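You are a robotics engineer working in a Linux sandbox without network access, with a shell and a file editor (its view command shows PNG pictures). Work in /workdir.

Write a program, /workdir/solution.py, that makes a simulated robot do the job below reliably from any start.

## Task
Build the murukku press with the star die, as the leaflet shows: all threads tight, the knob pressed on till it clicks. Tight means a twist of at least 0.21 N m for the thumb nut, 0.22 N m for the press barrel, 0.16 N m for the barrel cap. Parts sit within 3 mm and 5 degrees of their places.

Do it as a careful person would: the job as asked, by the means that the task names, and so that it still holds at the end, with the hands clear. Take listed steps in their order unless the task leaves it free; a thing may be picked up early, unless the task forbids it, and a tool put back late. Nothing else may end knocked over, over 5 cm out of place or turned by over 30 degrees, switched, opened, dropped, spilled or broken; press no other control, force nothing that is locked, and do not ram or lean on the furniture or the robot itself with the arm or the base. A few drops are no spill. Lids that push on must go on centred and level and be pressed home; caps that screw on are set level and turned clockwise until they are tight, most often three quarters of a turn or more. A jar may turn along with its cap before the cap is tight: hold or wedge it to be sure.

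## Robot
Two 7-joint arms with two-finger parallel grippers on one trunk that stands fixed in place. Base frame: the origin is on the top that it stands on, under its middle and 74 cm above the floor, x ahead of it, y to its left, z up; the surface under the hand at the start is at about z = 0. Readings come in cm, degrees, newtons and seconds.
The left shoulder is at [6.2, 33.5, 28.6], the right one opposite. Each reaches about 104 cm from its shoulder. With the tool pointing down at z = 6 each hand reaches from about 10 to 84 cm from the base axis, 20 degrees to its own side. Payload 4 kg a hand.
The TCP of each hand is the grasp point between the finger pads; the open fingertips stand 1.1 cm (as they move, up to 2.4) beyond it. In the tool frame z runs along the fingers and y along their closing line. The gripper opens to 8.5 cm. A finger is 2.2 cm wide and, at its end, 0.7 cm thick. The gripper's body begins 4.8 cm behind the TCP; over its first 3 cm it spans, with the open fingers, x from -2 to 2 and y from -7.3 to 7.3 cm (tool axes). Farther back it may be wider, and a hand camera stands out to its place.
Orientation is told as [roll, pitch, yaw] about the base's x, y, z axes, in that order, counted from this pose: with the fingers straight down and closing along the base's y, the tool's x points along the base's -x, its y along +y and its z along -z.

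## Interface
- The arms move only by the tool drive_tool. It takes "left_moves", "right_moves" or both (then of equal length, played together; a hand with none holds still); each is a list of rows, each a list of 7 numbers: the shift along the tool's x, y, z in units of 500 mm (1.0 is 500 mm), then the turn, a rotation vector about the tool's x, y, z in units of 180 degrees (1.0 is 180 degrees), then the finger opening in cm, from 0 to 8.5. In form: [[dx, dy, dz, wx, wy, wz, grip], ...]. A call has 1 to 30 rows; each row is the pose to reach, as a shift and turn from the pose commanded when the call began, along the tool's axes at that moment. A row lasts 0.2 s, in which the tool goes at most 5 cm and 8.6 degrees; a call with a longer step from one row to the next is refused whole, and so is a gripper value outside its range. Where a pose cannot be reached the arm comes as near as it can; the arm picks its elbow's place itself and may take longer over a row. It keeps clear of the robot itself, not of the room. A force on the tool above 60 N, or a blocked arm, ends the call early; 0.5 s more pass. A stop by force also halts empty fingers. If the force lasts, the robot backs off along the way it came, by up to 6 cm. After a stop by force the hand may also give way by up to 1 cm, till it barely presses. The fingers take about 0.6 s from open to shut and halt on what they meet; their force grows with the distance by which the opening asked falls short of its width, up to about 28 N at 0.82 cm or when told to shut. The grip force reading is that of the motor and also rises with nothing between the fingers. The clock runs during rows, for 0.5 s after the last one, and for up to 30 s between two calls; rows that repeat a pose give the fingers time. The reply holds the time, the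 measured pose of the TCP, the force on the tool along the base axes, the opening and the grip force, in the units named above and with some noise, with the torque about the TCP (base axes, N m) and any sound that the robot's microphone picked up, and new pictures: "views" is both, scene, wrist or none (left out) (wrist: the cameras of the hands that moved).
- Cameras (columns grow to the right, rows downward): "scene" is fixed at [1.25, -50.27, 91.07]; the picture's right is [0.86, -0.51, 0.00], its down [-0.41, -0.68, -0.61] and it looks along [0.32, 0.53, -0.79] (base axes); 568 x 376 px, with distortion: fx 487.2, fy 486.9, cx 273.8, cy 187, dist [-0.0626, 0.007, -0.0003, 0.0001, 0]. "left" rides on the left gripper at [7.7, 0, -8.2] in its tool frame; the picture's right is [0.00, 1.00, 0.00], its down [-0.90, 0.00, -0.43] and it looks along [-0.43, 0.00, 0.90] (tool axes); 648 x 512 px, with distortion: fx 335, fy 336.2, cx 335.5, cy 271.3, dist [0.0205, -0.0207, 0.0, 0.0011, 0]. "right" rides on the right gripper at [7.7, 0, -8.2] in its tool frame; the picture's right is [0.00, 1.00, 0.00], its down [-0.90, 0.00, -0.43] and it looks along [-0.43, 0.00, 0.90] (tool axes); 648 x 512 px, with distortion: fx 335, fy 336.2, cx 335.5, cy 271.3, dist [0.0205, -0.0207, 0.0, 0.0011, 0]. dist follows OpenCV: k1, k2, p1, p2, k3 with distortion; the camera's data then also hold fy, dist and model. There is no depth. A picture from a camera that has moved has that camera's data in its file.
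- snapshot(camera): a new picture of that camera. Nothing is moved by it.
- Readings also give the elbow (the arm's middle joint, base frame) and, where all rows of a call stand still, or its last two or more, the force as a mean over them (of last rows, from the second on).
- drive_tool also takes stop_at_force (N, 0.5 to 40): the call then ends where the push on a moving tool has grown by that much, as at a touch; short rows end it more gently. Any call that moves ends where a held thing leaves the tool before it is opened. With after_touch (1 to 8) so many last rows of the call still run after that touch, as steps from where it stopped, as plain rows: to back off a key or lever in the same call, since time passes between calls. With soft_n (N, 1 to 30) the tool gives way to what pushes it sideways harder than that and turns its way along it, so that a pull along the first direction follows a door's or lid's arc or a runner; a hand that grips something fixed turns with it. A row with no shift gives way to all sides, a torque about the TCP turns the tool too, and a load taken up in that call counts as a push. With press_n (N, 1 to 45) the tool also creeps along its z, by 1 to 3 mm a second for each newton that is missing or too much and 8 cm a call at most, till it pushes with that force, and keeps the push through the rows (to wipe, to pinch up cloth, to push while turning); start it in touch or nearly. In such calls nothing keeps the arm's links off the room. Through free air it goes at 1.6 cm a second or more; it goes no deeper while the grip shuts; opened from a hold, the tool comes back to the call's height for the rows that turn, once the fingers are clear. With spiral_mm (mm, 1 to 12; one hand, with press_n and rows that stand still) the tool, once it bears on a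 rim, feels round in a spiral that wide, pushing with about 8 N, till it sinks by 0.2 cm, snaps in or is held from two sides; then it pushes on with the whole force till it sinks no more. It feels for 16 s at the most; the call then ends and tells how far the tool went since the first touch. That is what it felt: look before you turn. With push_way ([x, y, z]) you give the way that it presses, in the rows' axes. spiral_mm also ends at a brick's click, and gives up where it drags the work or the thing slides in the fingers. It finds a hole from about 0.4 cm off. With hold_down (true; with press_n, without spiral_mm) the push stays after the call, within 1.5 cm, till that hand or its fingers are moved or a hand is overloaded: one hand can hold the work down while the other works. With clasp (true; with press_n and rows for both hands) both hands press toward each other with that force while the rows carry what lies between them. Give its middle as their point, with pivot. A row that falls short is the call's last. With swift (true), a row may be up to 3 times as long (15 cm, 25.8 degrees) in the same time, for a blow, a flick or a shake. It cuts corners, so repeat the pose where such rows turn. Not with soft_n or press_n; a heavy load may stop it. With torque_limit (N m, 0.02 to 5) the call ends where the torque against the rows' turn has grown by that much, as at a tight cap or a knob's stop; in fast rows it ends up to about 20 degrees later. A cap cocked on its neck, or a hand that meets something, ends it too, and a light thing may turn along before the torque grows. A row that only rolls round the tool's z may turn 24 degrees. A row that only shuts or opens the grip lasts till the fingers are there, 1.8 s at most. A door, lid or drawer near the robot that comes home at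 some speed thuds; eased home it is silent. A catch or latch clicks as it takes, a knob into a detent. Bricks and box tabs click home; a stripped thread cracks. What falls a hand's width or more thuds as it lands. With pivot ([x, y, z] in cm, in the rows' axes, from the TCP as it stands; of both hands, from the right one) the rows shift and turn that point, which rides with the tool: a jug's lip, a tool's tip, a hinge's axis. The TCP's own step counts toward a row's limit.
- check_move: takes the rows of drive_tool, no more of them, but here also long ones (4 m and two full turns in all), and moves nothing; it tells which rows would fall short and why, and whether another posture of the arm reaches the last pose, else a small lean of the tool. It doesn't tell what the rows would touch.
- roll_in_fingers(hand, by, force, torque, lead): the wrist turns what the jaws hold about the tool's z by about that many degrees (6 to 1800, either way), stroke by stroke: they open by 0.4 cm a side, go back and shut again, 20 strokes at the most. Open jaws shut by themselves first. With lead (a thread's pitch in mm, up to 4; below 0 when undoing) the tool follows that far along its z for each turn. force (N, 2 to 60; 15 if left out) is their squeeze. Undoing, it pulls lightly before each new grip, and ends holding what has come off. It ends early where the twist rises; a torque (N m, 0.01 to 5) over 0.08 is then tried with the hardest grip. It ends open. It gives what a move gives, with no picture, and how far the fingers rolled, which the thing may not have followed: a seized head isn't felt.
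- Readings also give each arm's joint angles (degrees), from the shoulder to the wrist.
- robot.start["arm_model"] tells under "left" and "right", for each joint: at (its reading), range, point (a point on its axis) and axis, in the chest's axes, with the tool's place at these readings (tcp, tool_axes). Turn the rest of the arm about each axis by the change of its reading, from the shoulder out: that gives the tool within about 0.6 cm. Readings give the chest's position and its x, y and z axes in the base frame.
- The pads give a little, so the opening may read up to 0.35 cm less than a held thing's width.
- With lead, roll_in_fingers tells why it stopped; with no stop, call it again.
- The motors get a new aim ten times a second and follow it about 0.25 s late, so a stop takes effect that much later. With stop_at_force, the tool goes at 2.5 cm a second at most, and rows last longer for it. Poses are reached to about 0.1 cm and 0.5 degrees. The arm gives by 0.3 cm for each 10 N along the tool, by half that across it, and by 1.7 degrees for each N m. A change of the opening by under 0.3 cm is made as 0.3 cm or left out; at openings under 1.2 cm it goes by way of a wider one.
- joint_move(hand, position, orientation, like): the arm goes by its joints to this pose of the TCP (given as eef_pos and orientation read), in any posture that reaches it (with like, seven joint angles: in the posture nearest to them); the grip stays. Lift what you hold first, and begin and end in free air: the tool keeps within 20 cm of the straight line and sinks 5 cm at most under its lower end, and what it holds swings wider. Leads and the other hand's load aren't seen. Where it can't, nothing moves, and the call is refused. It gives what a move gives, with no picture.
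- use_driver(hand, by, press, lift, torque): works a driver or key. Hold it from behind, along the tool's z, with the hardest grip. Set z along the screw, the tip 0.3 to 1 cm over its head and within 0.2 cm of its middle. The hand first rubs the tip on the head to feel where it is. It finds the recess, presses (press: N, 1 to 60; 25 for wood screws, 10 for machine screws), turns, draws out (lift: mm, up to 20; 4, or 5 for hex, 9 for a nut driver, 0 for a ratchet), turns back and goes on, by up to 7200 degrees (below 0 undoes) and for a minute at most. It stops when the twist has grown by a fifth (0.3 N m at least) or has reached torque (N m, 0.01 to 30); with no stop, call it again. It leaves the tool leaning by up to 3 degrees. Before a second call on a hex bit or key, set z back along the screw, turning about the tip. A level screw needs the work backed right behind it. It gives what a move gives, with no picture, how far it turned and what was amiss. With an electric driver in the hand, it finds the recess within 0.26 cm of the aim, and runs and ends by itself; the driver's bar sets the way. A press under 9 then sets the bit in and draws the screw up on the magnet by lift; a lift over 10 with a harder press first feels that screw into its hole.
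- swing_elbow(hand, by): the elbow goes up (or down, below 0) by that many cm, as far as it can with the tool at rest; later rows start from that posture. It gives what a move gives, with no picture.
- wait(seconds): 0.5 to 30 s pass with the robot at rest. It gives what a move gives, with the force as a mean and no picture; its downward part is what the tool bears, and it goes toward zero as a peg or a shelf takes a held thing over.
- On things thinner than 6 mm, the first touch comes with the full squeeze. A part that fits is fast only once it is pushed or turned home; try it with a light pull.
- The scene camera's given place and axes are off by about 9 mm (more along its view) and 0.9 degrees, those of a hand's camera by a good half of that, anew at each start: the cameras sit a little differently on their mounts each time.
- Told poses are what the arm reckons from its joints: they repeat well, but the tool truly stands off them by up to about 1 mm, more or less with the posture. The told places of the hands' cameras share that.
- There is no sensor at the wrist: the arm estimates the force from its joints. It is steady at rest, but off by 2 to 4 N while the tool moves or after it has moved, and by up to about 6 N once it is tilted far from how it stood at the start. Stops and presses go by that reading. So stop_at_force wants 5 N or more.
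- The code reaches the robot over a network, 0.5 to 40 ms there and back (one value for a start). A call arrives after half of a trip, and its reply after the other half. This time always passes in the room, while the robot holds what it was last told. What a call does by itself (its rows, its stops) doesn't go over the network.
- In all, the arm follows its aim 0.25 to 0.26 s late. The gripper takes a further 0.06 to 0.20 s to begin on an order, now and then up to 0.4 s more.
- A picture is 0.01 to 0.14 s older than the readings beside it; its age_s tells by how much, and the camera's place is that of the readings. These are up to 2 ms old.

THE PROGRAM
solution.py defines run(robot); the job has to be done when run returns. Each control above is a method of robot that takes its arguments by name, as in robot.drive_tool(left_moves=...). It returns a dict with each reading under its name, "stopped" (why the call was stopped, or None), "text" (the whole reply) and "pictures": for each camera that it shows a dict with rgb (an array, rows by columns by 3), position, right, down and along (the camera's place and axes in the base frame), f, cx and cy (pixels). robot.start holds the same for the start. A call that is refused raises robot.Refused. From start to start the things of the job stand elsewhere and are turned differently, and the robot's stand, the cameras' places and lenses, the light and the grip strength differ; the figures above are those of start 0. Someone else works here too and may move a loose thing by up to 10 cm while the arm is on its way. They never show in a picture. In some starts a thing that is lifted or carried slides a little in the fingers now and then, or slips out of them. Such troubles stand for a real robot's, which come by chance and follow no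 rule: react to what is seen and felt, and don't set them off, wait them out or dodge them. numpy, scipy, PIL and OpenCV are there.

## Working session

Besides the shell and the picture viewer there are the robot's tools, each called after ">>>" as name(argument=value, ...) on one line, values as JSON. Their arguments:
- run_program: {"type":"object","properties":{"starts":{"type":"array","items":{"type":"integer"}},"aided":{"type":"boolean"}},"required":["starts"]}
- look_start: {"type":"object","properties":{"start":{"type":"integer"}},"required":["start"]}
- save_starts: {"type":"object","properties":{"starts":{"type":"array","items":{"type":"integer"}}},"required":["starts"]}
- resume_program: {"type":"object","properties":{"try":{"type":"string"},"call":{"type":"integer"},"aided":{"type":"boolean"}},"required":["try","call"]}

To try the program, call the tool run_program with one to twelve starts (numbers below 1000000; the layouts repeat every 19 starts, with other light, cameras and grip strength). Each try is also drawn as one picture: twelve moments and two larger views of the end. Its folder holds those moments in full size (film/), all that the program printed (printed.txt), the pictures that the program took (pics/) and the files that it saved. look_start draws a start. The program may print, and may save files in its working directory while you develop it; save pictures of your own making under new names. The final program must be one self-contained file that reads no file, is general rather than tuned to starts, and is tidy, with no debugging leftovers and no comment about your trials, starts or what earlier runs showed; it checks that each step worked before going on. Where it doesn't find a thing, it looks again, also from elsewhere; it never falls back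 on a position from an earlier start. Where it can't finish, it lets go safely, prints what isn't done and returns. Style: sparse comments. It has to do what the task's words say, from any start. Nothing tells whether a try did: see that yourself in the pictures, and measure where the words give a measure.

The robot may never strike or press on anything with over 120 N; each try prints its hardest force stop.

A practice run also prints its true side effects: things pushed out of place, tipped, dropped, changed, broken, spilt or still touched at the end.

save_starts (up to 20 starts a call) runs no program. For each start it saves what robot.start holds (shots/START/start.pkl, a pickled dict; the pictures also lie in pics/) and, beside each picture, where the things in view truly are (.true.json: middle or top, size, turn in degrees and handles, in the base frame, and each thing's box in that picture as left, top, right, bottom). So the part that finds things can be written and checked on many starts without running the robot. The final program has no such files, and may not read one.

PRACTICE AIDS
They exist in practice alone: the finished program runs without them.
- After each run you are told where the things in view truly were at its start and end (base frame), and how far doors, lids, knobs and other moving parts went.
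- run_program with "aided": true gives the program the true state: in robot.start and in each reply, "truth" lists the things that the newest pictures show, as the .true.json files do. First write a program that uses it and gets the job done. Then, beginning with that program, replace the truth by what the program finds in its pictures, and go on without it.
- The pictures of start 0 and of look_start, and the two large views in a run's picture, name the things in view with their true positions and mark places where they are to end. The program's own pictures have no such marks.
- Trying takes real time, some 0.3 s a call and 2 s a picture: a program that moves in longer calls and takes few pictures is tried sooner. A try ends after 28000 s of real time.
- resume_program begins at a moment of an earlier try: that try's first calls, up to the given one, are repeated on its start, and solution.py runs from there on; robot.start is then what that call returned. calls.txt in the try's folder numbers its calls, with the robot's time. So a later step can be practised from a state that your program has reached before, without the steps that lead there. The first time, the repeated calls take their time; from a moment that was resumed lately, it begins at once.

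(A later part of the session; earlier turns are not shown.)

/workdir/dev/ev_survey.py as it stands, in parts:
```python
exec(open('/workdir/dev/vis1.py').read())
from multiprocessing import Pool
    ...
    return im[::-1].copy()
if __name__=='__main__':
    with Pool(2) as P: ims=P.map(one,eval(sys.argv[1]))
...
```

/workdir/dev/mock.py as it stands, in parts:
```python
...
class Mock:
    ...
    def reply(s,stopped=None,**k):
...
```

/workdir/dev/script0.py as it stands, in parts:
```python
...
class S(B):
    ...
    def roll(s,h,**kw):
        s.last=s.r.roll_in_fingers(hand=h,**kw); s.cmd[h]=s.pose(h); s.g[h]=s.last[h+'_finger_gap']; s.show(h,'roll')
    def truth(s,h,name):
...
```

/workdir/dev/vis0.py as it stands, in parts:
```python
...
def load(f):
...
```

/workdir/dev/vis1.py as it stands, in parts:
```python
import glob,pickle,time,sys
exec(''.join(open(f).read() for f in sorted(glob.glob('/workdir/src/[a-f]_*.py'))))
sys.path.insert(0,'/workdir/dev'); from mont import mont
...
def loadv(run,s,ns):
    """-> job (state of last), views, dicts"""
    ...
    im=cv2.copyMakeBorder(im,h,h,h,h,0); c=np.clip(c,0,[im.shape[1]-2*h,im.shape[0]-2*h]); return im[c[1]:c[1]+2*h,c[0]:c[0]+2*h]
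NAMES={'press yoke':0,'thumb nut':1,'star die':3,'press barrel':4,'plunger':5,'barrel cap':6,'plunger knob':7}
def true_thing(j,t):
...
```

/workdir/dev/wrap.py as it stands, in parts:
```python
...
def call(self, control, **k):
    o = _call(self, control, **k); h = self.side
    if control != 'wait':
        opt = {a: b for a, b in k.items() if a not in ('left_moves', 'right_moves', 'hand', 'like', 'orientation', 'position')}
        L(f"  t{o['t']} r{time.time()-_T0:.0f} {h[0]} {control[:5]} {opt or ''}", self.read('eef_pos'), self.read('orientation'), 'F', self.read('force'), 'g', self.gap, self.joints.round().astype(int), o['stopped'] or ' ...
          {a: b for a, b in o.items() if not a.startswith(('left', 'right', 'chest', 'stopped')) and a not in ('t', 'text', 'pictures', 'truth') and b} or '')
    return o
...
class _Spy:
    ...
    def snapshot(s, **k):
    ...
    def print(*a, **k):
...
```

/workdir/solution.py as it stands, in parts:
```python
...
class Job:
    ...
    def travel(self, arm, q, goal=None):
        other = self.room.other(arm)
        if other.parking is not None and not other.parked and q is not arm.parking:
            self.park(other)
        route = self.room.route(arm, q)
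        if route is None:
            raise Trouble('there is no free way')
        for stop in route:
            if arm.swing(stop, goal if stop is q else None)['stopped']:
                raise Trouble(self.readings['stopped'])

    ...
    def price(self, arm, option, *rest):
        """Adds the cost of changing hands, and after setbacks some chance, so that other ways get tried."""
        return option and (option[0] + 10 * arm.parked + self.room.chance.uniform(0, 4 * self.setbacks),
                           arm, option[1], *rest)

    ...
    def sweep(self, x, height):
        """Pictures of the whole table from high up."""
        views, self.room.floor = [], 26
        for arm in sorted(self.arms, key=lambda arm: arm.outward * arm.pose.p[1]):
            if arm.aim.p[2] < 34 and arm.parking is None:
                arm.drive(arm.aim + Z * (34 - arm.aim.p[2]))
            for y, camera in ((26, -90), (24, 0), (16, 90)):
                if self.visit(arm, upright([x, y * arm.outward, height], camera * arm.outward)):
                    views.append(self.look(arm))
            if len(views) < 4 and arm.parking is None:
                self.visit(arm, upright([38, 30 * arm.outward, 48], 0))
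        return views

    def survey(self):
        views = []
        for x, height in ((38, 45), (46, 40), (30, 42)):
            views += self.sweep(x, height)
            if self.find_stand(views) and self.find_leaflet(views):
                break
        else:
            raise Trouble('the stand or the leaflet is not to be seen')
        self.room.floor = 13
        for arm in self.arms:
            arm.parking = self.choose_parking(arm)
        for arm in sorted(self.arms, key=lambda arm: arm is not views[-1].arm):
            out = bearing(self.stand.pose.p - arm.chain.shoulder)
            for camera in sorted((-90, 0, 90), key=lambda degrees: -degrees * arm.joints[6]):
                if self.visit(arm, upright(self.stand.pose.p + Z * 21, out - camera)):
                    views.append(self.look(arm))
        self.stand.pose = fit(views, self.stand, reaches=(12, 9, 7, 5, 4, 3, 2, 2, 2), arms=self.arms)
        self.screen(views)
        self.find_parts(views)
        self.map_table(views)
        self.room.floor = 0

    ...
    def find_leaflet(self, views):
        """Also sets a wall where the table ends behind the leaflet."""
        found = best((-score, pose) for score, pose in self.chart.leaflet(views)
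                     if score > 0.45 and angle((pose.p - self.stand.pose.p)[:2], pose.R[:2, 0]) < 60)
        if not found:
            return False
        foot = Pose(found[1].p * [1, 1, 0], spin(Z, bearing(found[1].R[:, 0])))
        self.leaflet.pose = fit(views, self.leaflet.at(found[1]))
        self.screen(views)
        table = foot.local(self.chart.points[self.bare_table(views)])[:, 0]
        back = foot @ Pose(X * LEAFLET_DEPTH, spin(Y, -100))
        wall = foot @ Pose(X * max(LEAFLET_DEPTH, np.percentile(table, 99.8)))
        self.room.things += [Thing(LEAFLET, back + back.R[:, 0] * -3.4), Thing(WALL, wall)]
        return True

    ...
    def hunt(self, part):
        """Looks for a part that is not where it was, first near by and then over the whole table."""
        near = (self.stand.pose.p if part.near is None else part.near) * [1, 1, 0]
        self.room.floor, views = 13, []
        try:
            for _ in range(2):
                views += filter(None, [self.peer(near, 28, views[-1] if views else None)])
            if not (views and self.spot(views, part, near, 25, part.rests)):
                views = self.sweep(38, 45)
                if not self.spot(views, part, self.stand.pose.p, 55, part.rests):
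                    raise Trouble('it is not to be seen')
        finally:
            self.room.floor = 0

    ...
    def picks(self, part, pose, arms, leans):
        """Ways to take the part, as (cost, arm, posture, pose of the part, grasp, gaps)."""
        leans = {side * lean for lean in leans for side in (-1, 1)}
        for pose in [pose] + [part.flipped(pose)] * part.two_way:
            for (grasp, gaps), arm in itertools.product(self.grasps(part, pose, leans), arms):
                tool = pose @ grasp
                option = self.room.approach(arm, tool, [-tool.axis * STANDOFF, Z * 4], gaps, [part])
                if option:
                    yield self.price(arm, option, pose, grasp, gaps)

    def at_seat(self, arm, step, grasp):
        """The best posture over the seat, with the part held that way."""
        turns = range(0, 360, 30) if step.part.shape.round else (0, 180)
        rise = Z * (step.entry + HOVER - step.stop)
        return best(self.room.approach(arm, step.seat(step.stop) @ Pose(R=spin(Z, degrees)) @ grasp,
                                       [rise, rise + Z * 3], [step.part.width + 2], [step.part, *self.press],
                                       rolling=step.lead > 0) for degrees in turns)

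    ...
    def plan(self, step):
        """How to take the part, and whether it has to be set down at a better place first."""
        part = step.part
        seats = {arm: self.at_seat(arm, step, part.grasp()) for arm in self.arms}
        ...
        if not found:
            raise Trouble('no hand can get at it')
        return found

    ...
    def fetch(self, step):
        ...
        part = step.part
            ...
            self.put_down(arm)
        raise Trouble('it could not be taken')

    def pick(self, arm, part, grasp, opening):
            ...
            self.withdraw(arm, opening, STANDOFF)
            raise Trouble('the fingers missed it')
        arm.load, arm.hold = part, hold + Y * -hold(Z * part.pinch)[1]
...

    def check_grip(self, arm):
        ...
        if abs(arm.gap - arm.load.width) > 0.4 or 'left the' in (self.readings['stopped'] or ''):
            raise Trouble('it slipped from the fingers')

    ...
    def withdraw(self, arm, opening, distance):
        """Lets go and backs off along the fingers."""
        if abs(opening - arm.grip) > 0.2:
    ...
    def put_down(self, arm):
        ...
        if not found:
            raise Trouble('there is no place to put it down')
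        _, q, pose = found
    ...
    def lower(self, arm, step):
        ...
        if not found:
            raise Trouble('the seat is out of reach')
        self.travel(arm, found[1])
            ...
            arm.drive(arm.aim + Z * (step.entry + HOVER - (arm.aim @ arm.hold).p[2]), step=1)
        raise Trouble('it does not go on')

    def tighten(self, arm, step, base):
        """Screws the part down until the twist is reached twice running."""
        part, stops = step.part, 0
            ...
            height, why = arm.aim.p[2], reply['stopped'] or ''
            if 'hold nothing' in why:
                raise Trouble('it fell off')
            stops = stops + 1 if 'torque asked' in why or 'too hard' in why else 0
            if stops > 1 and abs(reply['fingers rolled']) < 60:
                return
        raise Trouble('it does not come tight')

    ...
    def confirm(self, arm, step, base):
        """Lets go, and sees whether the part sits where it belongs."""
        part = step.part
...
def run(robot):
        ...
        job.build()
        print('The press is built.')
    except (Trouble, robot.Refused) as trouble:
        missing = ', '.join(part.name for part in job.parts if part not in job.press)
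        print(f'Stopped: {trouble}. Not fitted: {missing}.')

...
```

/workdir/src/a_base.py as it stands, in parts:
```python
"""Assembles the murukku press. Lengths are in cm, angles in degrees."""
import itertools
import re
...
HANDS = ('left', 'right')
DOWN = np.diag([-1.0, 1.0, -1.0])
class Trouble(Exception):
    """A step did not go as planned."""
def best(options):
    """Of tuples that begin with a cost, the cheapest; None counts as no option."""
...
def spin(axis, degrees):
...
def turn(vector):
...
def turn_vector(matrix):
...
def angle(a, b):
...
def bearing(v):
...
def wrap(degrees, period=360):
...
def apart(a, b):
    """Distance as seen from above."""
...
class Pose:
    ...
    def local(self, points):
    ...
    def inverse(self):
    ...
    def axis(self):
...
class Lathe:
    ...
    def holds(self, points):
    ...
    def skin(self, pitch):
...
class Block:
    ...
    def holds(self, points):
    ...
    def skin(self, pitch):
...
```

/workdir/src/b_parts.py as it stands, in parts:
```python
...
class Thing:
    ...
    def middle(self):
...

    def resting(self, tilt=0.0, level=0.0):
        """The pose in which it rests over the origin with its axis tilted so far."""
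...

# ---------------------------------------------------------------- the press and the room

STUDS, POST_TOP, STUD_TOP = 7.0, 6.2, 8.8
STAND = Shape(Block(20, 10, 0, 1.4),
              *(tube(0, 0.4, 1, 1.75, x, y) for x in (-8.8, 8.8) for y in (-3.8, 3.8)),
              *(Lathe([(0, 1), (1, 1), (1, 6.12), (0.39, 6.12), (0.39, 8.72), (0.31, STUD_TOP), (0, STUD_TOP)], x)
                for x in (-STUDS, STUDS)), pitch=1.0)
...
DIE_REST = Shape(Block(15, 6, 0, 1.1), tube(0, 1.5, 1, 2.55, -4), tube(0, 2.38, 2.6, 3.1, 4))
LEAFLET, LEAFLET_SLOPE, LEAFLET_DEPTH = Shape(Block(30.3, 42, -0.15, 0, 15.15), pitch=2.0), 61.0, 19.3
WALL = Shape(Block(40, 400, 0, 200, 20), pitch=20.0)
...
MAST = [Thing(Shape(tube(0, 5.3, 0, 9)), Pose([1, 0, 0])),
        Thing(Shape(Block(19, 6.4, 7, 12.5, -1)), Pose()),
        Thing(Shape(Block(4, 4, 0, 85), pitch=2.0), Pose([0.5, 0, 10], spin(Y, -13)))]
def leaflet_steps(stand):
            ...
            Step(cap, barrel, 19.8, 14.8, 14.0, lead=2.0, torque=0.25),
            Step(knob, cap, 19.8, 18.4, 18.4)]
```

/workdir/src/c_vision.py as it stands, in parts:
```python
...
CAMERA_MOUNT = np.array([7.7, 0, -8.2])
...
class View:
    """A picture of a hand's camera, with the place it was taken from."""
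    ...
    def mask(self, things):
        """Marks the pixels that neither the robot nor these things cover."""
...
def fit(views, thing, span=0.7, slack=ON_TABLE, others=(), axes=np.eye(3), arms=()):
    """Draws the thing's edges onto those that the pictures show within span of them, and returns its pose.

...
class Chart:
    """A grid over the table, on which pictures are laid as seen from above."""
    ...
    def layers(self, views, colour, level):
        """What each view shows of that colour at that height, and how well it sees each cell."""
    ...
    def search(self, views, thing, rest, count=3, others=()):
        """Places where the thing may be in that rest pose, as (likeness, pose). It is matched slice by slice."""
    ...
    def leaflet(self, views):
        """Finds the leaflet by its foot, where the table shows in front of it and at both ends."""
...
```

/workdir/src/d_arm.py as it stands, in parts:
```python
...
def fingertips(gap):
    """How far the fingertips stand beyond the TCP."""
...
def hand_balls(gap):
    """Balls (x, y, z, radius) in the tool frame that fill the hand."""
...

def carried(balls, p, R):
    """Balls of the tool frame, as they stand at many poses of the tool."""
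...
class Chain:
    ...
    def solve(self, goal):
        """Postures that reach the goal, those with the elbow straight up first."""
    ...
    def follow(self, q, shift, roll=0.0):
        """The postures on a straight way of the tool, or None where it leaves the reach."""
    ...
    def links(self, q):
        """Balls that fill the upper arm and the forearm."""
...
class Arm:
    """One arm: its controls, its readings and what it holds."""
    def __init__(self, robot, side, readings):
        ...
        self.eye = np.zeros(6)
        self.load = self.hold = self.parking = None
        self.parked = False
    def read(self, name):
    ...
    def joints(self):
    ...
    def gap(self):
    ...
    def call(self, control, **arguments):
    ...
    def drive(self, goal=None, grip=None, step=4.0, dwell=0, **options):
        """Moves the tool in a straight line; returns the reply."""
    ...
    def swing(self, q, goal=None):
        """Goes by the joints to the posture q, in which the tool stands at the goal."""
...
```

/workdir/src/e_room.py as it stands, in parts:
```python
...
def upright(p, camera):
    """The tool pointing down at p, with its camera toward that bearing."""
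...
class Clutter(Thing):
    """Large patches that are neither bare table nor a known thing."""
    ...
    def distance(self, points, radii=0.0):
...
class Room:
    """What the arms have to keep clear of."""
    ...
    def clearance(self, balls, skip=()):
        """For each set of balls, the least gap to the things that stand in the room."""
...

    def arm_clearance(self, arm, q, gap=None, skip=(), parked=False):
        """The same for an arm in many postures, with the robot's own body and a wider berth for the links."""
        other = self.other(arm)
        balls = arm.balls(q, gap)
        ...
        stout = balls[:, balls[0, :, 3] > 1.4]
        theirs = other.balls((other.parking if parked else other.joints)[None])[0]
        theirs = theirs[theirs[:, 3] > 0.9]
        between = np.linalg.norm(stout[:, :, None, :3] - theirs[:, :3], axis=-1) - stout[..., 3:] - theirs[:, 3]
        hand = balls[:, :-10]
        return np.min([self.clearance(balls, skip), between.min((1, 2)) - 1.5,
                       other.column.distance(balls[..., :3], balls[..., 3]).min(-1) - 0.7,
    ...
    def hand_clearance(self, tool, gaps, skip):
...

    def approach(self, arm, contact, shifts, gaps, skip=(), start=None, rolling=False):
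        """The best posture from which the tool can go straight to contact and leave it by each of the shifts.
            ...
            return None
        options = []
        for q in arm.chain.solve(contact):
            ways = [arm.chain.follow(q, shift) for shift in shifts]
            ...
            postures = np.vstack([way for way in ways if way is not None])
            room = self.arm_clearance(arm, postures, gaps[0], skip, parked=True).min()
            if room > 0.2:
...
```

View /workdir/my/a.jpg

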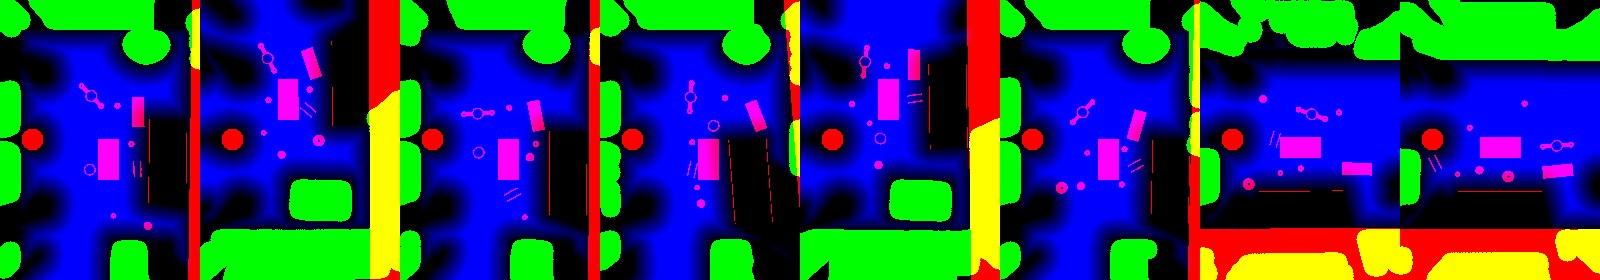

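```bash
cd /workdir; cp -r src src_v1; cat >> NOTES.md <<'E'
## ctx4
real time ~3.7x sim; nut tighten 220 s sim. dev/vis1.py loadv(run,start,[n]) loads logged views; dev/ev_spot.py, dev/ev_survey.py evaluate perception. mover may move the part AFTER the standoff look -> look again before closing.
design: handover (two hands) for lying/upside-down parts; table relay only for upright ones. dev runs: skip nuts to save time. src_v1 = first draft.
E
python3 - <<'E'
p='/workdir/src/b_parts.py'; s=open(p).read()
a=s.index("    def resting("); b=s.index("# ---------------------------------------------------------------- the press and the room")
s=s[:a]+'''    def resting(self, R, level=0.0):
        """The pose in which it rests over the origin when it is turned that way."""
        points = next(self.shape.skin(0.15)) @ R.T
        return Pose([*-(R @ self.shape.middle)[:2], level - points[:, 2].min()], R)


class Part(Thing):
    """A piece of the press. It is pinched on its axis, the fingertips going depth past that point."""

    def __init__(self, name, shape, colour, width, pinch, depth, tilts, level=0.0, two_way=False):
        super().__init__(shape, None, colour, name)
        self.width, self.pinch, self.depth, self.two_way = width, pinch, depth, two_way
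        self.rests = [self.resting(spin(Y, tilt), level * (k == 0)) for k, tilt in enumerate(tilts)]
        self.azimuths = [a for a in range(0, 360, 15) if shape.round or abs(wrap(a, 180)) <= 30]
        self.near = None

    def lose(self, near):
        self.pose, self.near = None, near

    def flipped(self, pose):
        return pose @ Pose(2 * self.shape.middle, spin(X, 180))

    def nearest(self, pose, reference):
        """Of the poses that look the same as this one, the one that is turned most like the reference."""
        if self.two_way and pose.axis @ reference.axis < 0:
            pose = self.flipped(pose)
        R = pose.R.T @ reference.R
        degrees = bearing(np.array([R[0, 0] + R[1, 1], R[1, 0] - R[0, 1]]))
        return pose @ Pose(R=spin(Z, degrees if self.shape.round else 180 * np.round(degrees / 180)))

    def grasp(self, azimuth=0.0, lean=0.0, share=1.0):
        """A pose of the tool in the part's frame; from the side, a long part is taken near its middle."""
        R = spin(Z, azimuth) @ spin(Y, lean) @ DOWN
        pinch = min(self.pinch, 4.3) if abs(lean) > 45 else self.pinch
        return Pose(Z * pinch + R[:, 2] * (self.depth * share - fingertips(self.width)), R)


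class Step:
    """Where a part goes. Heights are those of its underside: where it first meets its base, where it
    comes to a stop when lowered, and where it ends."""

    def __init__(self, part, base, entry, stop, home, x=0.0, lead=0.0, torque=0.0, clicks=False):
        self.part, self.base, self.entry, self.stop, self.home = part, base, entry, stop, home
        self.x, self.lead, self.torque, self.clicks = x, lead, torque, clicks
        self.fastens, self.fastened = bool(lead or clicks), False

    def seat(self, height, base=None):
        base = base or self.base.pose
        return Pose(base(X * self.x) * [1, 1, 0] + Z * height, spin(Z, bearing(base.R[:, 0])))

    def sits(self, pose, height):
        """Whether the part, in that pose, is level on its seat and no higher than that."""
        seat = self.seat(height)
        pose = self.part.nearest(pose, seat)
        return apart(pose.p, seat.p) < 0.3 and pose.tilt < 5 and self.home - 0.4 < pose.p[2] < height + 0.25


'''+s[b:]
s=s.replace("Step(knob, cap, 19.8, 18.4, 18.4)]","Step(knob, cap, 19.8, 19.2, 18.4, clicks=True)]")
open(p,'w').write(s)

p='/workdir/src/d_arm.py'; s=open(p).read()
s=s.replace('''def carried(balls, p, R):''','''def gap_between(balls, others):
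    """For each set of balls, the least gap to the others."""
    spans = np.linalg.norm(balls[..., None, :3] - others[:, :3], axis=-1)
    return (spans - balls[..., 3:] - others[:, 3]).min((-1, -2))


def carried(balls, p, R):''')
s=s.replace("self.load = self.hold = self.parking = None","self.load = self.hold = self.stance = self.parking = None")
open(p,'w').write(s)

p='/workdir/src/e_room.py'; s=open(p).read()
s=s.replace('''    def arm_clearance(self, arm, q, gap=None, skip=(), parked=False):
        """The same for an arm in many postures, with the robot's own body and a wider berth for the links."""
''','''    def arm_clearance(self, arm, q, gap=None, skip=(), beside=None):
        """The same for an arm in many postures, also to the other arm as it stands or in the posture beside."""
''')
s=s.replace('''        theirs = other.balls((other.parking if parked else other.joints)[None])[0]
        theirs = theirs[theirs[:, 3] > 0.9]
        between = np.linalg.norm(stout[:, :, None, :3] - theirs[:, :3], axis=-1) - stout[..., 3:] - theirs[:, 3]
        hand = balls[:, :-10]
        return np.min([self.clearance(balls, skip), between.min((1, 2)) - 1.5,''','''        theirs = other.balls((other.joints if beside is None else beside)[None])[0]
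        hand = balls[:, :-10]
        return np.min([self.clearance(balls, skip), gap_between(stout, theirs[theirs[:, 3] > 0.9]) - 1.5,''')
s=s.replace("start=None, rolling=False):","start=None, rolling=False, beside=None):")
s=s.replace("""        options = []
        for q in arm.chain.solve(contact):""","""        options, beside = [], self.other(arm).parking if beside is None else beside
        for q in arm.chain.solve(contact):""")
s=s.replace("skip, parked=True).min()","skip, beside).min()")
open(p,'w').write(s)
E
cat > src/f_job.py <<'E'


# ---------------------------------------------------------------- the job

STANDOFF, HOVER, LIKELY = 8.0, 2.5, 0.55
LOOSE, IN_HAND, ON_SEAT = (2, 2, 1, 15, 15, 10), (0.3, 0.03, 0.3, 0.5, 5, 2), (0.08, 0.08, 0.2, 1.5, 1.5, 0.5)


class Scout:
    """Gets the arms about and finds out where things are."""

    def __init__(self, robot):
        self.robot, self.readings = robot, dict(robot.start)
        self.arms = [Arm(robot, side, self.readings) for side in HANDS]
        self.room = Room(self.arms)
        self.stand, self.rest = Thing(STAND, None, 'wood'), Thing(DIE_REST)
        self.leaflet = Thing(LEAFLET, None, 'pale')
        self.steps = leaflet_steps(self.stand)
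        self.parts = [step.part for step in self.steps]
        self.yoke, self.die = self.parts[0], self.parts[3]
        self.press = [self.stand]
        self.room.things += [self.stand, self.rest, self.leaflet, *self.parts]
        self.chart, self.elbow_room = Chart((38, 0), (58, 82), 0.5), None
        self.setbacks = 0

    def travel(self, arm, q, goal=None):
        other = self.room.other(arm)
        if other.parking is not None and not other.parked and not other.load and q is not arm.parking:
            self.park(other)
        route = self.room.route(arm, q)
        if route is None:
            raise Trouble('there is no free way')
        for stop in route:
            if arm.swing(stop, goal if stop is q else None)['stopped']:
                raise Trouble(self.readings['stopped'])

    def visit(self, arm, goal):
        for q in arm.chain.solve(goal):
            if self.room.arm_clearance(arm, q[None], beside=self.room.other(arm).parking)[0] > 2:
                self.travel(arm, q, goal)
                return True
        return False

    def park(self, arm):
        self.travel(arm, arm.parking)
        arm.parked = True

    def choose_parking(self, arm):
        for degrees in (60, 40, 20, 0, -20):
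            out = degrees * arm.outward
            for q in arm.chain.solve(upright(arm.column.pose(spin(Z, out) @ [31, 0, 48]), out))[:1]:
                if self.room.clearance(arm.balls(q[None], 8.5))[0] > 3.5:
                    return q
        return arm.joints

    def price(self, arm, option, *rest, extra=0.0):
        """Adds the cost of changing hands, and after setbacks some chance, so that other ways get tried."""
        return option and (option[0] + extra + 10 * arm.parked + self.room.chance.uniform(0, 4 * self.setbacks),
                           arm, option[1], *rest)

    def look(self, arm):
        arm.call('wait', seconds=0.5)
        return self.view(self.robot.snapshot(camera=arm.side)['pictures'][arm.side], arm)

    def view(self, picture, arm):
        other = self.room.other(arm)
        columns = [[*each.column.pose.p[:2], z, 5] for each in self.arms for z in range(2, 33, 4)]
        view = View(picture, arm, np.vstack([other.balls(other.joints[None])[0],
                                             arm.chain.links(arm.joints[None])[0], columns]))
        self.screen([view])
        return view

    def screen(self, views):
        for view in views:
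            view.mask(MAST + [self.leaflet] * bool(self.leaflet.pose))

    def sweep(self, x, height):
        """Pictures of the whole table from high up."""
        views, self.room.floor = [], 26
        for arm in sorted(self.arms, key=lambda arm: arm.outward * arm.pose.p[1]):
            if arm.aim.p[2] < 34 and arm.parking is None:
                arm.drive(arm.aim + Z * (34 - arm.aim.p[2]))
            for y, camera in ((26, -90), (24, 0), (16, 90)):
                if self.visit(arm, upright([x, y * arm.outward, height], camera * arm.outward)):
                    views.append(self.look(arm))
            if len(views) < 4 and arm.parking is None:
                self.visit(arm, upright([38, 30 * arm.outward, 48], 0))
        return views

    def survey(self):
        views = []
        for x, height in ((38, 45), (46, 40), (30, 42)):
            views += self.sweep(x, height)
            if self.find_stand(views) and self.find_leaflet(views):
                break
        else:
            raise Trouble('the stand or the leaflet is not to be seen')
        self.room.floor = 13
        for arm in self.arms:
            arm.parking = self.choose_parking(arm)
        for arm in sorted(self.arms, key=lambda arm: arm is not views[-1].arm):
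            out = bearing(self.stand.pose.p - arm.chain.shoulder)
            for camera in sorted((-90, 0, 90), key=lambda degrees: -degrees * arm.joints[6]):
                if self.visit(arm, upright(self.stand.pose.p + Z * 21, out - camera)):
                    views.append(self.look(arm))
        self.take_stock(views)
        self.room.floor = 0

    def take_stock(self, views):
        self.stand.pose = fit(views, self.stand, 1.5, arms=self.arms)
        self.screen(views)
        self.find_parts(views)
        self.map_table(views)

    def find_stand(self, views):
        found = best((-score, pose) for score, pose in self.chart.search(views, self.stand, Pose()))
        if found:
            self.stand.pose = found[1]
            self.stand.pose = fit(views, self.stand, 3.3, arms=self.arms)
            self.screen(views)
        return found and likeness(views, self.stand) > 0.65

    def find_leaflet(self, views):
        """Also sets a wall where the table ends behind the leaflet."""
        found = best((-score, pose) for score, pose in self.chart.leaflet(views)
                     if score > 0.45 and angle((pose.p - self.stand.pose.p)[:2], pose.R[:2, 0]) < 60)
        if not found:
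            return False
        foot = Pose(found[1].p * [1, 1, 0], spin(Z, bearing(found[1].R[:, 0])))
        self.leaflet.pose = fit(views, self.leaflet.at(found[1]))
        self.screen(views)
        table = foot.local(self.chart.points[self.bare_table(views)])[:, 0]
        back = foot @ Pose(X * LEAFLET_DEPTH, spin(Y, -100))
        wall = foot @ Pose(X * max(LEAFLET_DEPTH, np.percentile(table, 99.8)))
        self.room.things += [Thing(LEAFLET, back + back.R[:, 0] * -3.4), Thing(WALL, wall)]
        return True

    def bare_table(self, views):
        values, weights = self.chart.layers(views, 'table', 0.2)
        return ((values > 0.5) & (weights > 0)).any(0)

    def map_table(self, views):
        known = np.min([thing.distance(self.chart.points + Z * 0.5)
                        for thing in (self.stand, self.rest, *self.parts) if thing.pose], 0) < 2
        usable = self.bare_table(views) | known
        unknown = ~usable & (self.chart.layers(views, 'table', 0.2)[1] > 0).any(0)
        self.room.things.append(Clutter(self.chart, self.chart.gaps(self.chart.gaps(~unknown) > 5) <= 5))
        self.elbow_room = self.chart.gaps(self.chart.gaps(usable) > 1)

    def others(self, part):
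        return [thing for thing in (self.stand, self.rest, *self.parts) if thing.pose and thing is not part]

    def vacant(self, part, pose):
        """Whether the part could be there without sinking into the table or into another thing."""
        core = pose(part.shape.cloud - part.shape.normals * 0.14)
        return core[:, 2].min() > -0.15 and all(other.shape.holds(other.pose.local(core)).mean() < 0.1
                                                for other in self.others(part))

    def find_parts(self, views):
        chart, found = Chart(self.stand.pose.p, (48, 48)), []
        for part in {part.shape: part for part in self.parts}.values():
            found += [(*option, part.shape) for option in chart.search(views, part, part.rests[0], 4, self.press)]
        for score, pose, shape in sorted(found, key=lambda option: -option[0]):
            part = next((part for part in self.parts if part.shape is shape and not part.pose), None)
            if part and score > LIKELY and self.vacant(part, pose):
                part.pose = pose
        self.find_rest(views, chart)

    def find_rest(self, views, chart):
        found = best((-score, pose) for score, pose in chart.search(views, self.rest, Pose(), 3, self.press)
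                     if score > 0.5 and self.stand.distance(pose.p[None])[0] > 2)
        if found:
            flipped = self.die.pose and found[1].local(self.die.pose.p)[0] > 0
            self.rest.pose = found[1] @ Pose(R=spin(Z, 180 * bool(flipped)))

    def choose(self, part, found):
        """Takes the likeliest of these (likeness, pose) as the place of the part."""
        found = best((-score, pose) for score, pose in found if score > LIKELY and self.vacant(part, pose))
        part.pose = found and found[1]
        return bool(found)

    def still_there(self, view, part, within):
        """Sets the part's pose right by the picture and tells whether it is about where it was."""
        before, others = part.pose, self.others(part)
        pose = fit([view], part, 0.45, others=others)
        found = [(likeness([view], part.at(pose), others), pose)]
        part.near = part.middle
        if found[0][0] < LIKELY + 0.1:
            rest = before + part.middle * [-1, -1, 0]
            found += Chart(part.middle, (14, 14), 0.2).search([view], part, rest, 3, others)
        if not self.choose(part, found):
            return False
        part.pose = part.nearest(part.pose, before)
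        return apart(part.pose.p, before.p) < within and np.linalg.norm(turn_vector(part.pose.R @ before.R.T)) < 8

    def peer(self, target, distance, views):
        """Takes a picture of that place from another side than those of the views."""
        for leans in ([0 * X], spin(Z, np.arange(0, 360, 60))[:, :, 0] * 22):
            options = []
            for lean, camera, arm in itertools.product(leans, range(0, 360, 45), self.arms):
                tool = Pose(target, turn(lean)) @ upright(Z * distance, camera)
                if all(apart(tool(CAMERA_MOUNT), view.camera.p) > 10 for view in views):
                    options.append(self.price(arm, self.room.approach(arm, tool, [Z * 2], [8.5])))
            if best(options):
                _, arm, q = best(options)
                self.travel(arm, q)
                return [self.look(arm)]
        return []

    def seek(self, views, step, near, span):
        """Searches the pictures for the part as it may have fallen: on the table, on the press or on its seat."""
        part, others = step.part, self.others(step.part)
        chart, over_press = Chart(near, (span, span)), Chart(self.stand.pose.p, (13, 13))
        resting = [option for rest in part.rests for option in chart.search(views, part, rest, 3, others)]
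        perched = [option for rest in part.rests for level in (1.4, POST_TOP + 1.5)
                   for option in over_press.search(views, part, rest + Z * level, 2, others)]
        guesses = [pose for score, pose in resting + perched if score > 0.2]
        guesses += [step.seat(height) for height in {step.home, step.stop, step.entry}]
        loose = [fit(views, part.at(pose), 0.7, LOOSE, others) for pose in guesses]
        return self.choose(part, resting + [(likeness(views, part.at(pose), others) - 0.04, pose) for pose in loose])

    def hunt(self, step):
        """Looks for a part that is not where it was, first near by and then over the whole table."""
        near = self.stand.pose.p if step.part.near is None else step.part.near
        self.room.floor, views = 13, []
        try:
            for _ in range(3):
                views += self.peer(near * [1, 1, 0], 27 + 2 * self.setbacks, views)
            if not (views and self.seek(views, step, near, 25)):
                views += self.sweep(38, 45)
                if not self.seek(views, step, self.stand.pose.p, 55):
                    raise Trouble('it is not to be seen')
        finally:
            self.room.floor = 0


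class Planner(Scout):
    """Chooses hands, grasps and places. Options are tuples that begin with a cost in seconds."""
    able = ()

    def grasps(self, part, pose, lean):
        """Grasps from above that leave room for the hand, each with the fingers' gaps before and after."""
        tilt = 90 * round(pose.tilt / 90)
        for slant, azimuth in itertools.product({tilt - lean, tilt + lean}, part.azimuths):
            tool = pose @ part.grasp(azimuth, slant)
            if abs(tool.R[2, 1]) < 0.55 and tool.axis[2] < -0.6:
                for share, spare in itertools.product((1, 0.6, 0.2), (2, 1)):
                    grasp, gaps = part.grasp(azimuth, slant, share), (min(8.5, part.width + spare), part.width)
                    if self.room.hand_clearance(pose @ grasp, gaps, [part]) > 0.3 * spare:
                        yield grasp, gaps
                        break

    def picks(self, part, pose, arms, lean):
        """Ways to take the part, as (cost, arm, posture, pose of the part, grasp, gaps)."""
        poses = [pose] + [part.flipped(pose)] * part.two_way
        for pose in (pose for pose in poses if pose.tilt < 135 or not part.two_way):
            for (grasp, gaps), arm in itertools.product(self.grasps(part, pose, lean), arms):
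                tool = pose @ grasp
                option = self.room.approach(arm, tool, [-tool.axis * STANDOFF, Z * 4], gaps, [part])
                if option:
                    yield self.price(arm, option, pose, grasp, gaps, extra=30 * abs(tool.R[2, 1]))

    def at_seat(self, arm, step, grasp):
        """The best posture over the seat, with the part held that way."""
        turns = range(0, 360, 30) if step.part.shape.round else (0, 180)
        rise = Z * (step.entry + HOVER - step.stop)
        return best(self.room.approach(arm, step.seat(step.stop) @ Pose(R=spin(Z, degrees)) @ grasp,
                                       [rise, rise + Z * 3], [step.part.width + 2], [step.part, *self.press],
                                       rolling=step.lead > 0) for degrees in turns)

    def free_spots(self, part, arms):
        """Clear places on the table within easy reach of one of the arms, the best first."""
        points = self.chart.points[::6, ::6].reshape(-1, 3)
        radius = apart(part.shape.cloud, 0 * X).max()
        balls = np.stack([np.c_[points + Z * z, np.full(len(points), radius + 4)] for z in (1, 8)], 1)
        room = np.minimum(self.room.clearance(balls, [part]) + 4, self.chart.read(self.elbow_room, points) - radius)
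        handy = np.any([np.abs(apart(points, arm.chain.shoulder) - 47) < 15 for arm in arms], 0) & (room > 2)
        for thing in (MAST[0], *(arm.column for arm in self.arms)):
            handy &= apart(points, thing.pose.p) > 20
        cost = (apart(points, part.middle if part.pose else part.near) + 0.5 * apart(points, self.stand.pose.p)
                + 6 * np.maximum(0, 6 - room))
        spots = []
        for point in points[handy][np.argsort(cost[handy])]:
            if all(apart(point, spot) > 7 for spot in spots):
                spots.append(point)
        return spots

    def at_spot(self, arm, part, grasp, stance, takers, start=None):
        """Where to set the part down so that one of the takers can get at it, as (cost, posture, pose)."""
        spots = self.free_spots(part, takers)
        for group in (spots[:3], spots[3:9]):
            options = []
            for (rank, spot), degrees in itertools.product(enumerate(group), range(0, 360, 40)):
                pose = Pose(spot, spin(Z, degrees)) @ stance
                tool = pose @ grasp + Z * 0.3
                option = self.room.approach(arm, tool, [Z * 3, -tool.axis * STANDOFF],
                                            [part.width + 1.5, part.width], [part], start)
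                if option:
                    options.append((option[0] + rank, option[1], pose))
            for option in sorted(options, key=lambda option: option[0])[:30]:
                if any(self.picks(part, option[2], takers, 0)):
                    return option
        return None

    def meeting(self, giver, part, hold):
        """Where the other hand can take the part by its top, as (cost, giver's posture, taker's posture, grasp)."""
        taker, gaps = self.room.other(giver), (part.width + 1.2, part.width)
        hand = np.vstack([hand_balls(gap) for gap in gaps])

        def closeness(grasp):
            tool = hold @ grasp
            return -gap_between(carried(hand, tool.p[None], tool.R[None]), hand)[0]

        grasps = [grasp for grasp in sorted(map(part.grasp, part.azimuths), key=closeness)[:2] if closeness(grasp) < 0]
        lean = angle(hold.axis, -Z) / 2
        places = [np.array([x, y, z]) for x in (26, 35, 44, 53) for y in range(-24, 25, 12) for z in (9, 15, 23, 33)]
        costs = [apart(place, giver.pose.p) / 10 + place[2] + max(0, 20 - apart(place, self.stand.pose.p))
                 for place in places]
        options = []
        for cost, place in sorted(zip(costs, places), key=lambda option: option[0]):
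            for heading, roll in itertools.product((-130, -90, -50), range(0, 360, 90)):
                R = spin(Z, heading * giver.outward) @ spin(Y, -lean) @ DOWN @ spin(Z, roll)
                tool = Pose(place - R @ hold(part.shape.middle), R)
                if (tool @ hold).axis[2] < -0.2:
                    continue
                given = self.room.approach(giver, tool, [0 * Z, -tool.axis * STANDOFF], gaps, [part])
                for grasp in grasps if given else ():
                    theirs = tool @ hold @ grasp
                    back = giver.chain.follow(given[1], -tool.axis * STANDOFF)[-1]
                    taken = self.room.approach(taker, theirs, [-theirs.axis * STANDOFF], gaps, [part], beside=back)
                    if taken:
                        options.append((cost + given[0] + taken[0], given[1], taken[1], grasp))
            if len(options) > 8:
                break
        return best(options)

    def plan(self, step):
        """How to take the part, as (cost, arm, posture, pose of the part, grasp, gaps)."""
        part, found = step.part, None
        seats = {arm: self.at_seat(arm, step, part.grasp()) for arm in self.arms}
        self.able = [arm for arm in self.arms if seats[arm]]
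        for lean in (0, 20, 40):
            relays, options = 0, [found]
            for cost, arm, *way in sorted(self.picks(part, part.pose, self.arms, lean), key=lambda option: option[0]):
                q, pose, grasp, _ = way
                if pose.tilt > 45:
                    then = seats[self.room.other(arm)] or (40,)
                elif lean == 0 and seats[arm]:
                    then = seats[arm]
                else:
                    relays += 1
                    then = relays <= 3 and self.at_spot(arm, part, grasp, part.resting(pose.R), self.able, q)
                    cost += 30
                options.append(then and (cost + then[0] + lean / 4, arm, *way))
            found = best(options)
            if found and found[0] < 45:
                break
        if not found:
            raise Trouble('no hand can get at it')
        return found


class Job(Planner):
    """Handles the parts."""

    def fetch(self, step):
        """Returns the arm that now holds the part by its top."""
        part = step.part
        for _ in range(6):
            if not part.pose:
                self.hunt(step)
            _, arm, q, part.pose, grasp, gaps = self.plan(step)
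            self.travel(arm, q)
            if self.still_there(self.look(arm), part, 0.8) and self.pick(arm, part, grasp, gaps[0]):
                if angle(arm.hold.axis, -Z) > 45:
                    arm = self.hand_over(arm)
                if arm in self.able and angle(arm.hold.axis, -Z) < 12:
                    return arm
                self.put_down(arm, self.able)
        raise Trouble('it could not be taken')

    def pick(self, arm, part, grasp, opening):
        tool = part.pose @ grasp
        arm.drive(tool + tool.axis * (2 - STANDOFF), opening)
        if arm.drive(tool, step=0.5, stop_at_force=10)['stopped']:
            part.lose(part.middle)
        if not part.pose or not self.still_there(self.look(arm), part, 0.35):
            self.withdraw(arm, opening, STANDOFF)
            return False
        self.close_on(arm, part, part.pose)
        arm.stance = part.resting(part.pose.R)
        part.lose(part.middle)
        arm.drive(arm.aim + Z * 3.5, step=1.5)
        self.check_grip(arm)
        return True

    def close_on(self, arm, part, pose):
        arm.drive(grip=0)
        if abs(arm.gap - part.width) > 0.3:
            part.lose(pose.p)
            raise Trouble('the fingers missed it')
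        hold = arm.pose.inverse() @ pose
        arm.load, arm.hold = part, hold + Y * -hold(Z * part.pinch)[1]

    def check_grip(self, arm):
        arm.load.near = arm.pose.p
        if abs(arm.gap - arm.load.width) > 0.4:
            raise Trouble('it slipped from the fingers')

    def check_hold(self, arm, view):
        """Sees how the part now sits in the fingers; returns how sure that is."""
        part, options, pad = arm.load, [], Pose(Z * 1.5)
        self.check_grip(arm)
        for x, z, lean in ((0, 0, 0), (0, 0.4, 0), (0.3, 0, 0), (-0.3, 0, 0), (0, 0.1, 8), (0, 0.1, -8)):
            guess = view.tool @ pad @ Pose([x, 0, z], spin(Y, lean)) @ pad.inverse() @ arm.hold
            pose = fit([view], part.at(guess), 0.35, IN_HAND, axes=view.tool.R)
            options.append((0.04 * bool(options) - likeness([view], part.at(pose)), pose))
        doubt, pose = best(options)
        arm.hold = view.tool.inverse() @ pose
        return -doubt

    def withdraw(self, arm, opening, distance):
        """Lets go and backs off along the fingers."""
        if abs(opening - arm.grip) > 0.2:
            arm.drive(grip=opening)
        arm.load = None
        arm.drive(arm.aim + arm.aim.axis * -distance, step=1.5)
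        arm.drive(grip=8.5)

    def hand_over(self, giver):
        """The other hand takes the part by its top; returns that arm."""
        part, taker = giver.load, self.room.other(giver)
        found = self.meeting(giver, part, giver.hold)
        if not found:
            raise Trouble('there is no room for both hands')
        _, given, taken, grasp = found
        self.travel(giver, given)
        self.travel(taker, taken)
        self.check_hold(giver, self.look(giver))
        pose = giver.pose @ giver.hold
        tool = pose @ grasp
        taker.drive(tool + tool.axis * (1 - STANDOFF), part.width + 1.2)
        if taker.drive(tool, step=0.5, stop_at_force=10)['stopped']:
            raise Trouble('the hands are in each other\'s way')
        self.check_grip(giver)
        self.close_on(taker, part, pose)
        taker.stance = Pose()
        self.withdraw(giver, part.width + 1.2, STANDOFF)
        self.check_grip(taker)
        return taker

    def put_down(self, arm, takers):
        part = arm.load
        found = self.at_spot(arm, part, arm.hold.inverse(), arm.stance, takers)
        if not found:
            raise Trouble('there is no place to put it down')
        _, q, pose = found
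        self.travel(arm, q)
        self.check_hold(arm, self.look(arm))
        tool = part.nearest(pose, arm.aim @ arm.hold) @ arm.hold.inverse()
        arm.drive(tool + Z * 1.0, step=1.5)
        arm.drive(tool + Z * -0.25, step=0.12, stop_at_force=7)
        self.check_grip(arm)
        arm.drive(arm.pose + Z * 0.03)
        self.withdraw(arm, part.width + 1.5, STANDOFF)
        part.pose = pose

    def locate_base(self, view, step, held=()):
        """The pose of the step's base as this hand sees it."""
        others = [*held, *(thing for thing in self.press if thing is not step.base)]
        return fit([view], step.base, 0.25, (0.1, 0.1, 0.01, 0.01, 0.01, 0.2), others)

    def lower(self, arm, step):
        """Brings the held part onto its seat; returns the pose of the base."""
        part = step.part
        found = self.at_seat(arm, step, arm.hold.inverse())
        if not found:
            raise Trouble('the seat is out of reach')
        self.travel(arm, found[1])

        def down():
            self.check_grip(arm)
            return (arm.pose @ arm.hold).p[2] < step.stop + 0.3

        for _ in range(3):
            view = self.look(arm)
            if self.check_hold(arm, view) < 0.45:
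                raise Trouble('it does not sit right in the fingers')
            base = self.locate_base(view, step, [part.at(view.tool @ arm.hold)])
            tool = part.nearest(step.seat(0, base), arm.aim @ arm.hold) @ arm.hold.inverse()
            arm.drive(tool + Z * (step.entry + 0.7), step=1)
            arm.drive(tool + Z * (min(step.stop, step.home + 1) - 0.25 - step.clicks), step=0.12, stop_at_force=7)
            if not down():
                arm.drive(dwell=3, press_n=10, spiral_mm=3)
            if down():
                return base
            arm.drive(arm.aim + Z * (step.entry + HOVER - (arm.aim @ arm.hold).p[2]), step=1)
        raise Trouble('it does not go on')

    def reach_seat(self, step):
        """Sets open fingers round a part that is on its seat already; returns the arm and the pose of the base."""
        part = step.part
        found = best(self.price(arm, self.at_seat(arm, step, part.grasp())) for arm in self.arms)
        if not found:
            raise Trouble('the seat is out of reach')
        _, arm, q = found
        self.travel(arm, q)
        base = self.locate_base(self.look(arm), step, [part])
        tool = upright(step.seat(part.pose.p[2] + part.grasp().p[2], base).p, bearing(arm.aim.R[:, 0]))
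        arm.drive(grip=part.width + 1.5)
        if arm.drive(tool, step=0.5, stop_at_force=10)['stopped']:
            raise Trouble('the fingers cannot get round it')
        return arm, base

    def tighten(self, arm, step, base):
        """Screws the part down until the twist is reached twice running."""
        part, stops = step.part, 0
        tool = step.seat(step.home + 0.3 + part.grasp().p[2], base)
        arm.drive(grip=part.width + 0.9)
        arm.load = None
        for _ in range(int((step.stop - step.home) * 5 / step.lead) + 5):
            arm.drive(upright(tool.p, bearing(arm.aim.R[:, 0])), step=0.5)
            why = arm.call('roll_in_fingers', hand=arm.side, by=720, torque=step.torque, lead=step.lead)['stopped'] or ''
            arm.aim, arm.grip = arm.pose, arm.gap
            if 'hold nothing' in why:
                raise Trouble('it fell off')
            stops = stops + 1 if 'torque asked' in why or 'too hard' in why else 0
            if stops > 1:
                return
        raise Trouble('it does not come tight')

    def press_home(self, arm):
        """Pushes until the click, harder each time."""
        arm.drive(grip=0)
        clicked = any('click' in (arm.drive(dwell=12, press_n=force).get('heard') or '') for force in (20, 32, 45))
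        arm.drive(arm.pose + Z * 0.05)
        return clicked

    def confirm(self, arm, step, base):
        """Lets go, and sees whether the part sits where it belongs."""
        part = step.part
        top = max(thing.pose(thing.shape.cloud)[:, 2].max() for thing in (*self.press, part.at(step.seat(step.stop))))
        self.withdraw(arm, max(arm.grip, part.width + 1.2), top + 5.5 - arm.aim.p[2])
        view = self.look(arm)
        seen = part.at(fit([view], part.at(step.seat(step.home, base)), 0.25, ON_SEAT, self.press))
        pose = step.base.pose @ base.inverse() @ seen.pose
        if likeness([view], seen, self.press) < 0.5 or not step.sits(pose, step.home):
            raise Trouble('it is not seen in its place')
        part.pose = pose

    def mount(self, step):
        part = step.part
        if not part.pose:
            self.hunt(step)
        if step.sits(part.pose, step.home) and step.fastened == step.fastens:
            return
        if step.fastens and step.sits(part.pose, step.stop):
            arm, base = self.reach_seat(step)
        else:
            arm = self.fetch(step)
            base = self.lower(arm, step)
        part.lose(arm.pose.p)
        step.fastened = False
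        if step.lead:
            self.tighten(arm, step, base)
        elif step.clicks:
            self.press_home(arm)
        step.fastened = step.fastens
        self.confirm(arm, step, base)

    def free_hands(self):
        """Backs the empty hands off, then puts down what is still held."""
        for arm in sorted(self.arms, key=lambda arm: bool(arm.load)):
            part = arm.load
            if part:
                part.lose(arm.pose.p)
                if abs(arm.gap - part.width) < 0.4:
                    with contextlib.suppress(Trouble, self.robot.Refused):
                        self.put_down(arm, self.arms)
            if arm.grip < 8.4:
                part = arm.load
                if part:
                    part.lose(arm.pose.p)
                self.withdraw(arm, max(arm.gap + 1, part.width + 1 if part else 0), STANDOFF)

    def build(self):
        self.survey()
        for step in self.steps:
            part = step.part
            for self.setbacks in range(6):
                try:
                    self.mount(step)
                    break
                except (Trouble, self.robot.Refused) as trouble:
                    print(f'{part.name}: {trouble}')
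                    self.free_hands()
            else:
                raise Trouble(f'the {part.name} could not be fitted')
            level = Pose([*part.pose.p[:2], step.home], spin(Z, bearing(part.pose.R[:, 0])))
            part.pose = level if part is self.yoke else step.seat(step.home)
            self.press.append(part)


def run(robot):
    job = Job(robot)
    try:
        job.build()
        print('The press is built.')
    except (Trouble, robot.Refused) as trouble:
        missing = ', '.join(part.name for part in job.parts if part not in job.press)
        print(f'Stopped: {trouble}. Not fitted: {missing}.')
    with contextlib.suppress(Trouble, robot.Refused):
        for arm in job.arms:
            if arm.parking is not None and not arm.parked:
                job.park(arm)
E
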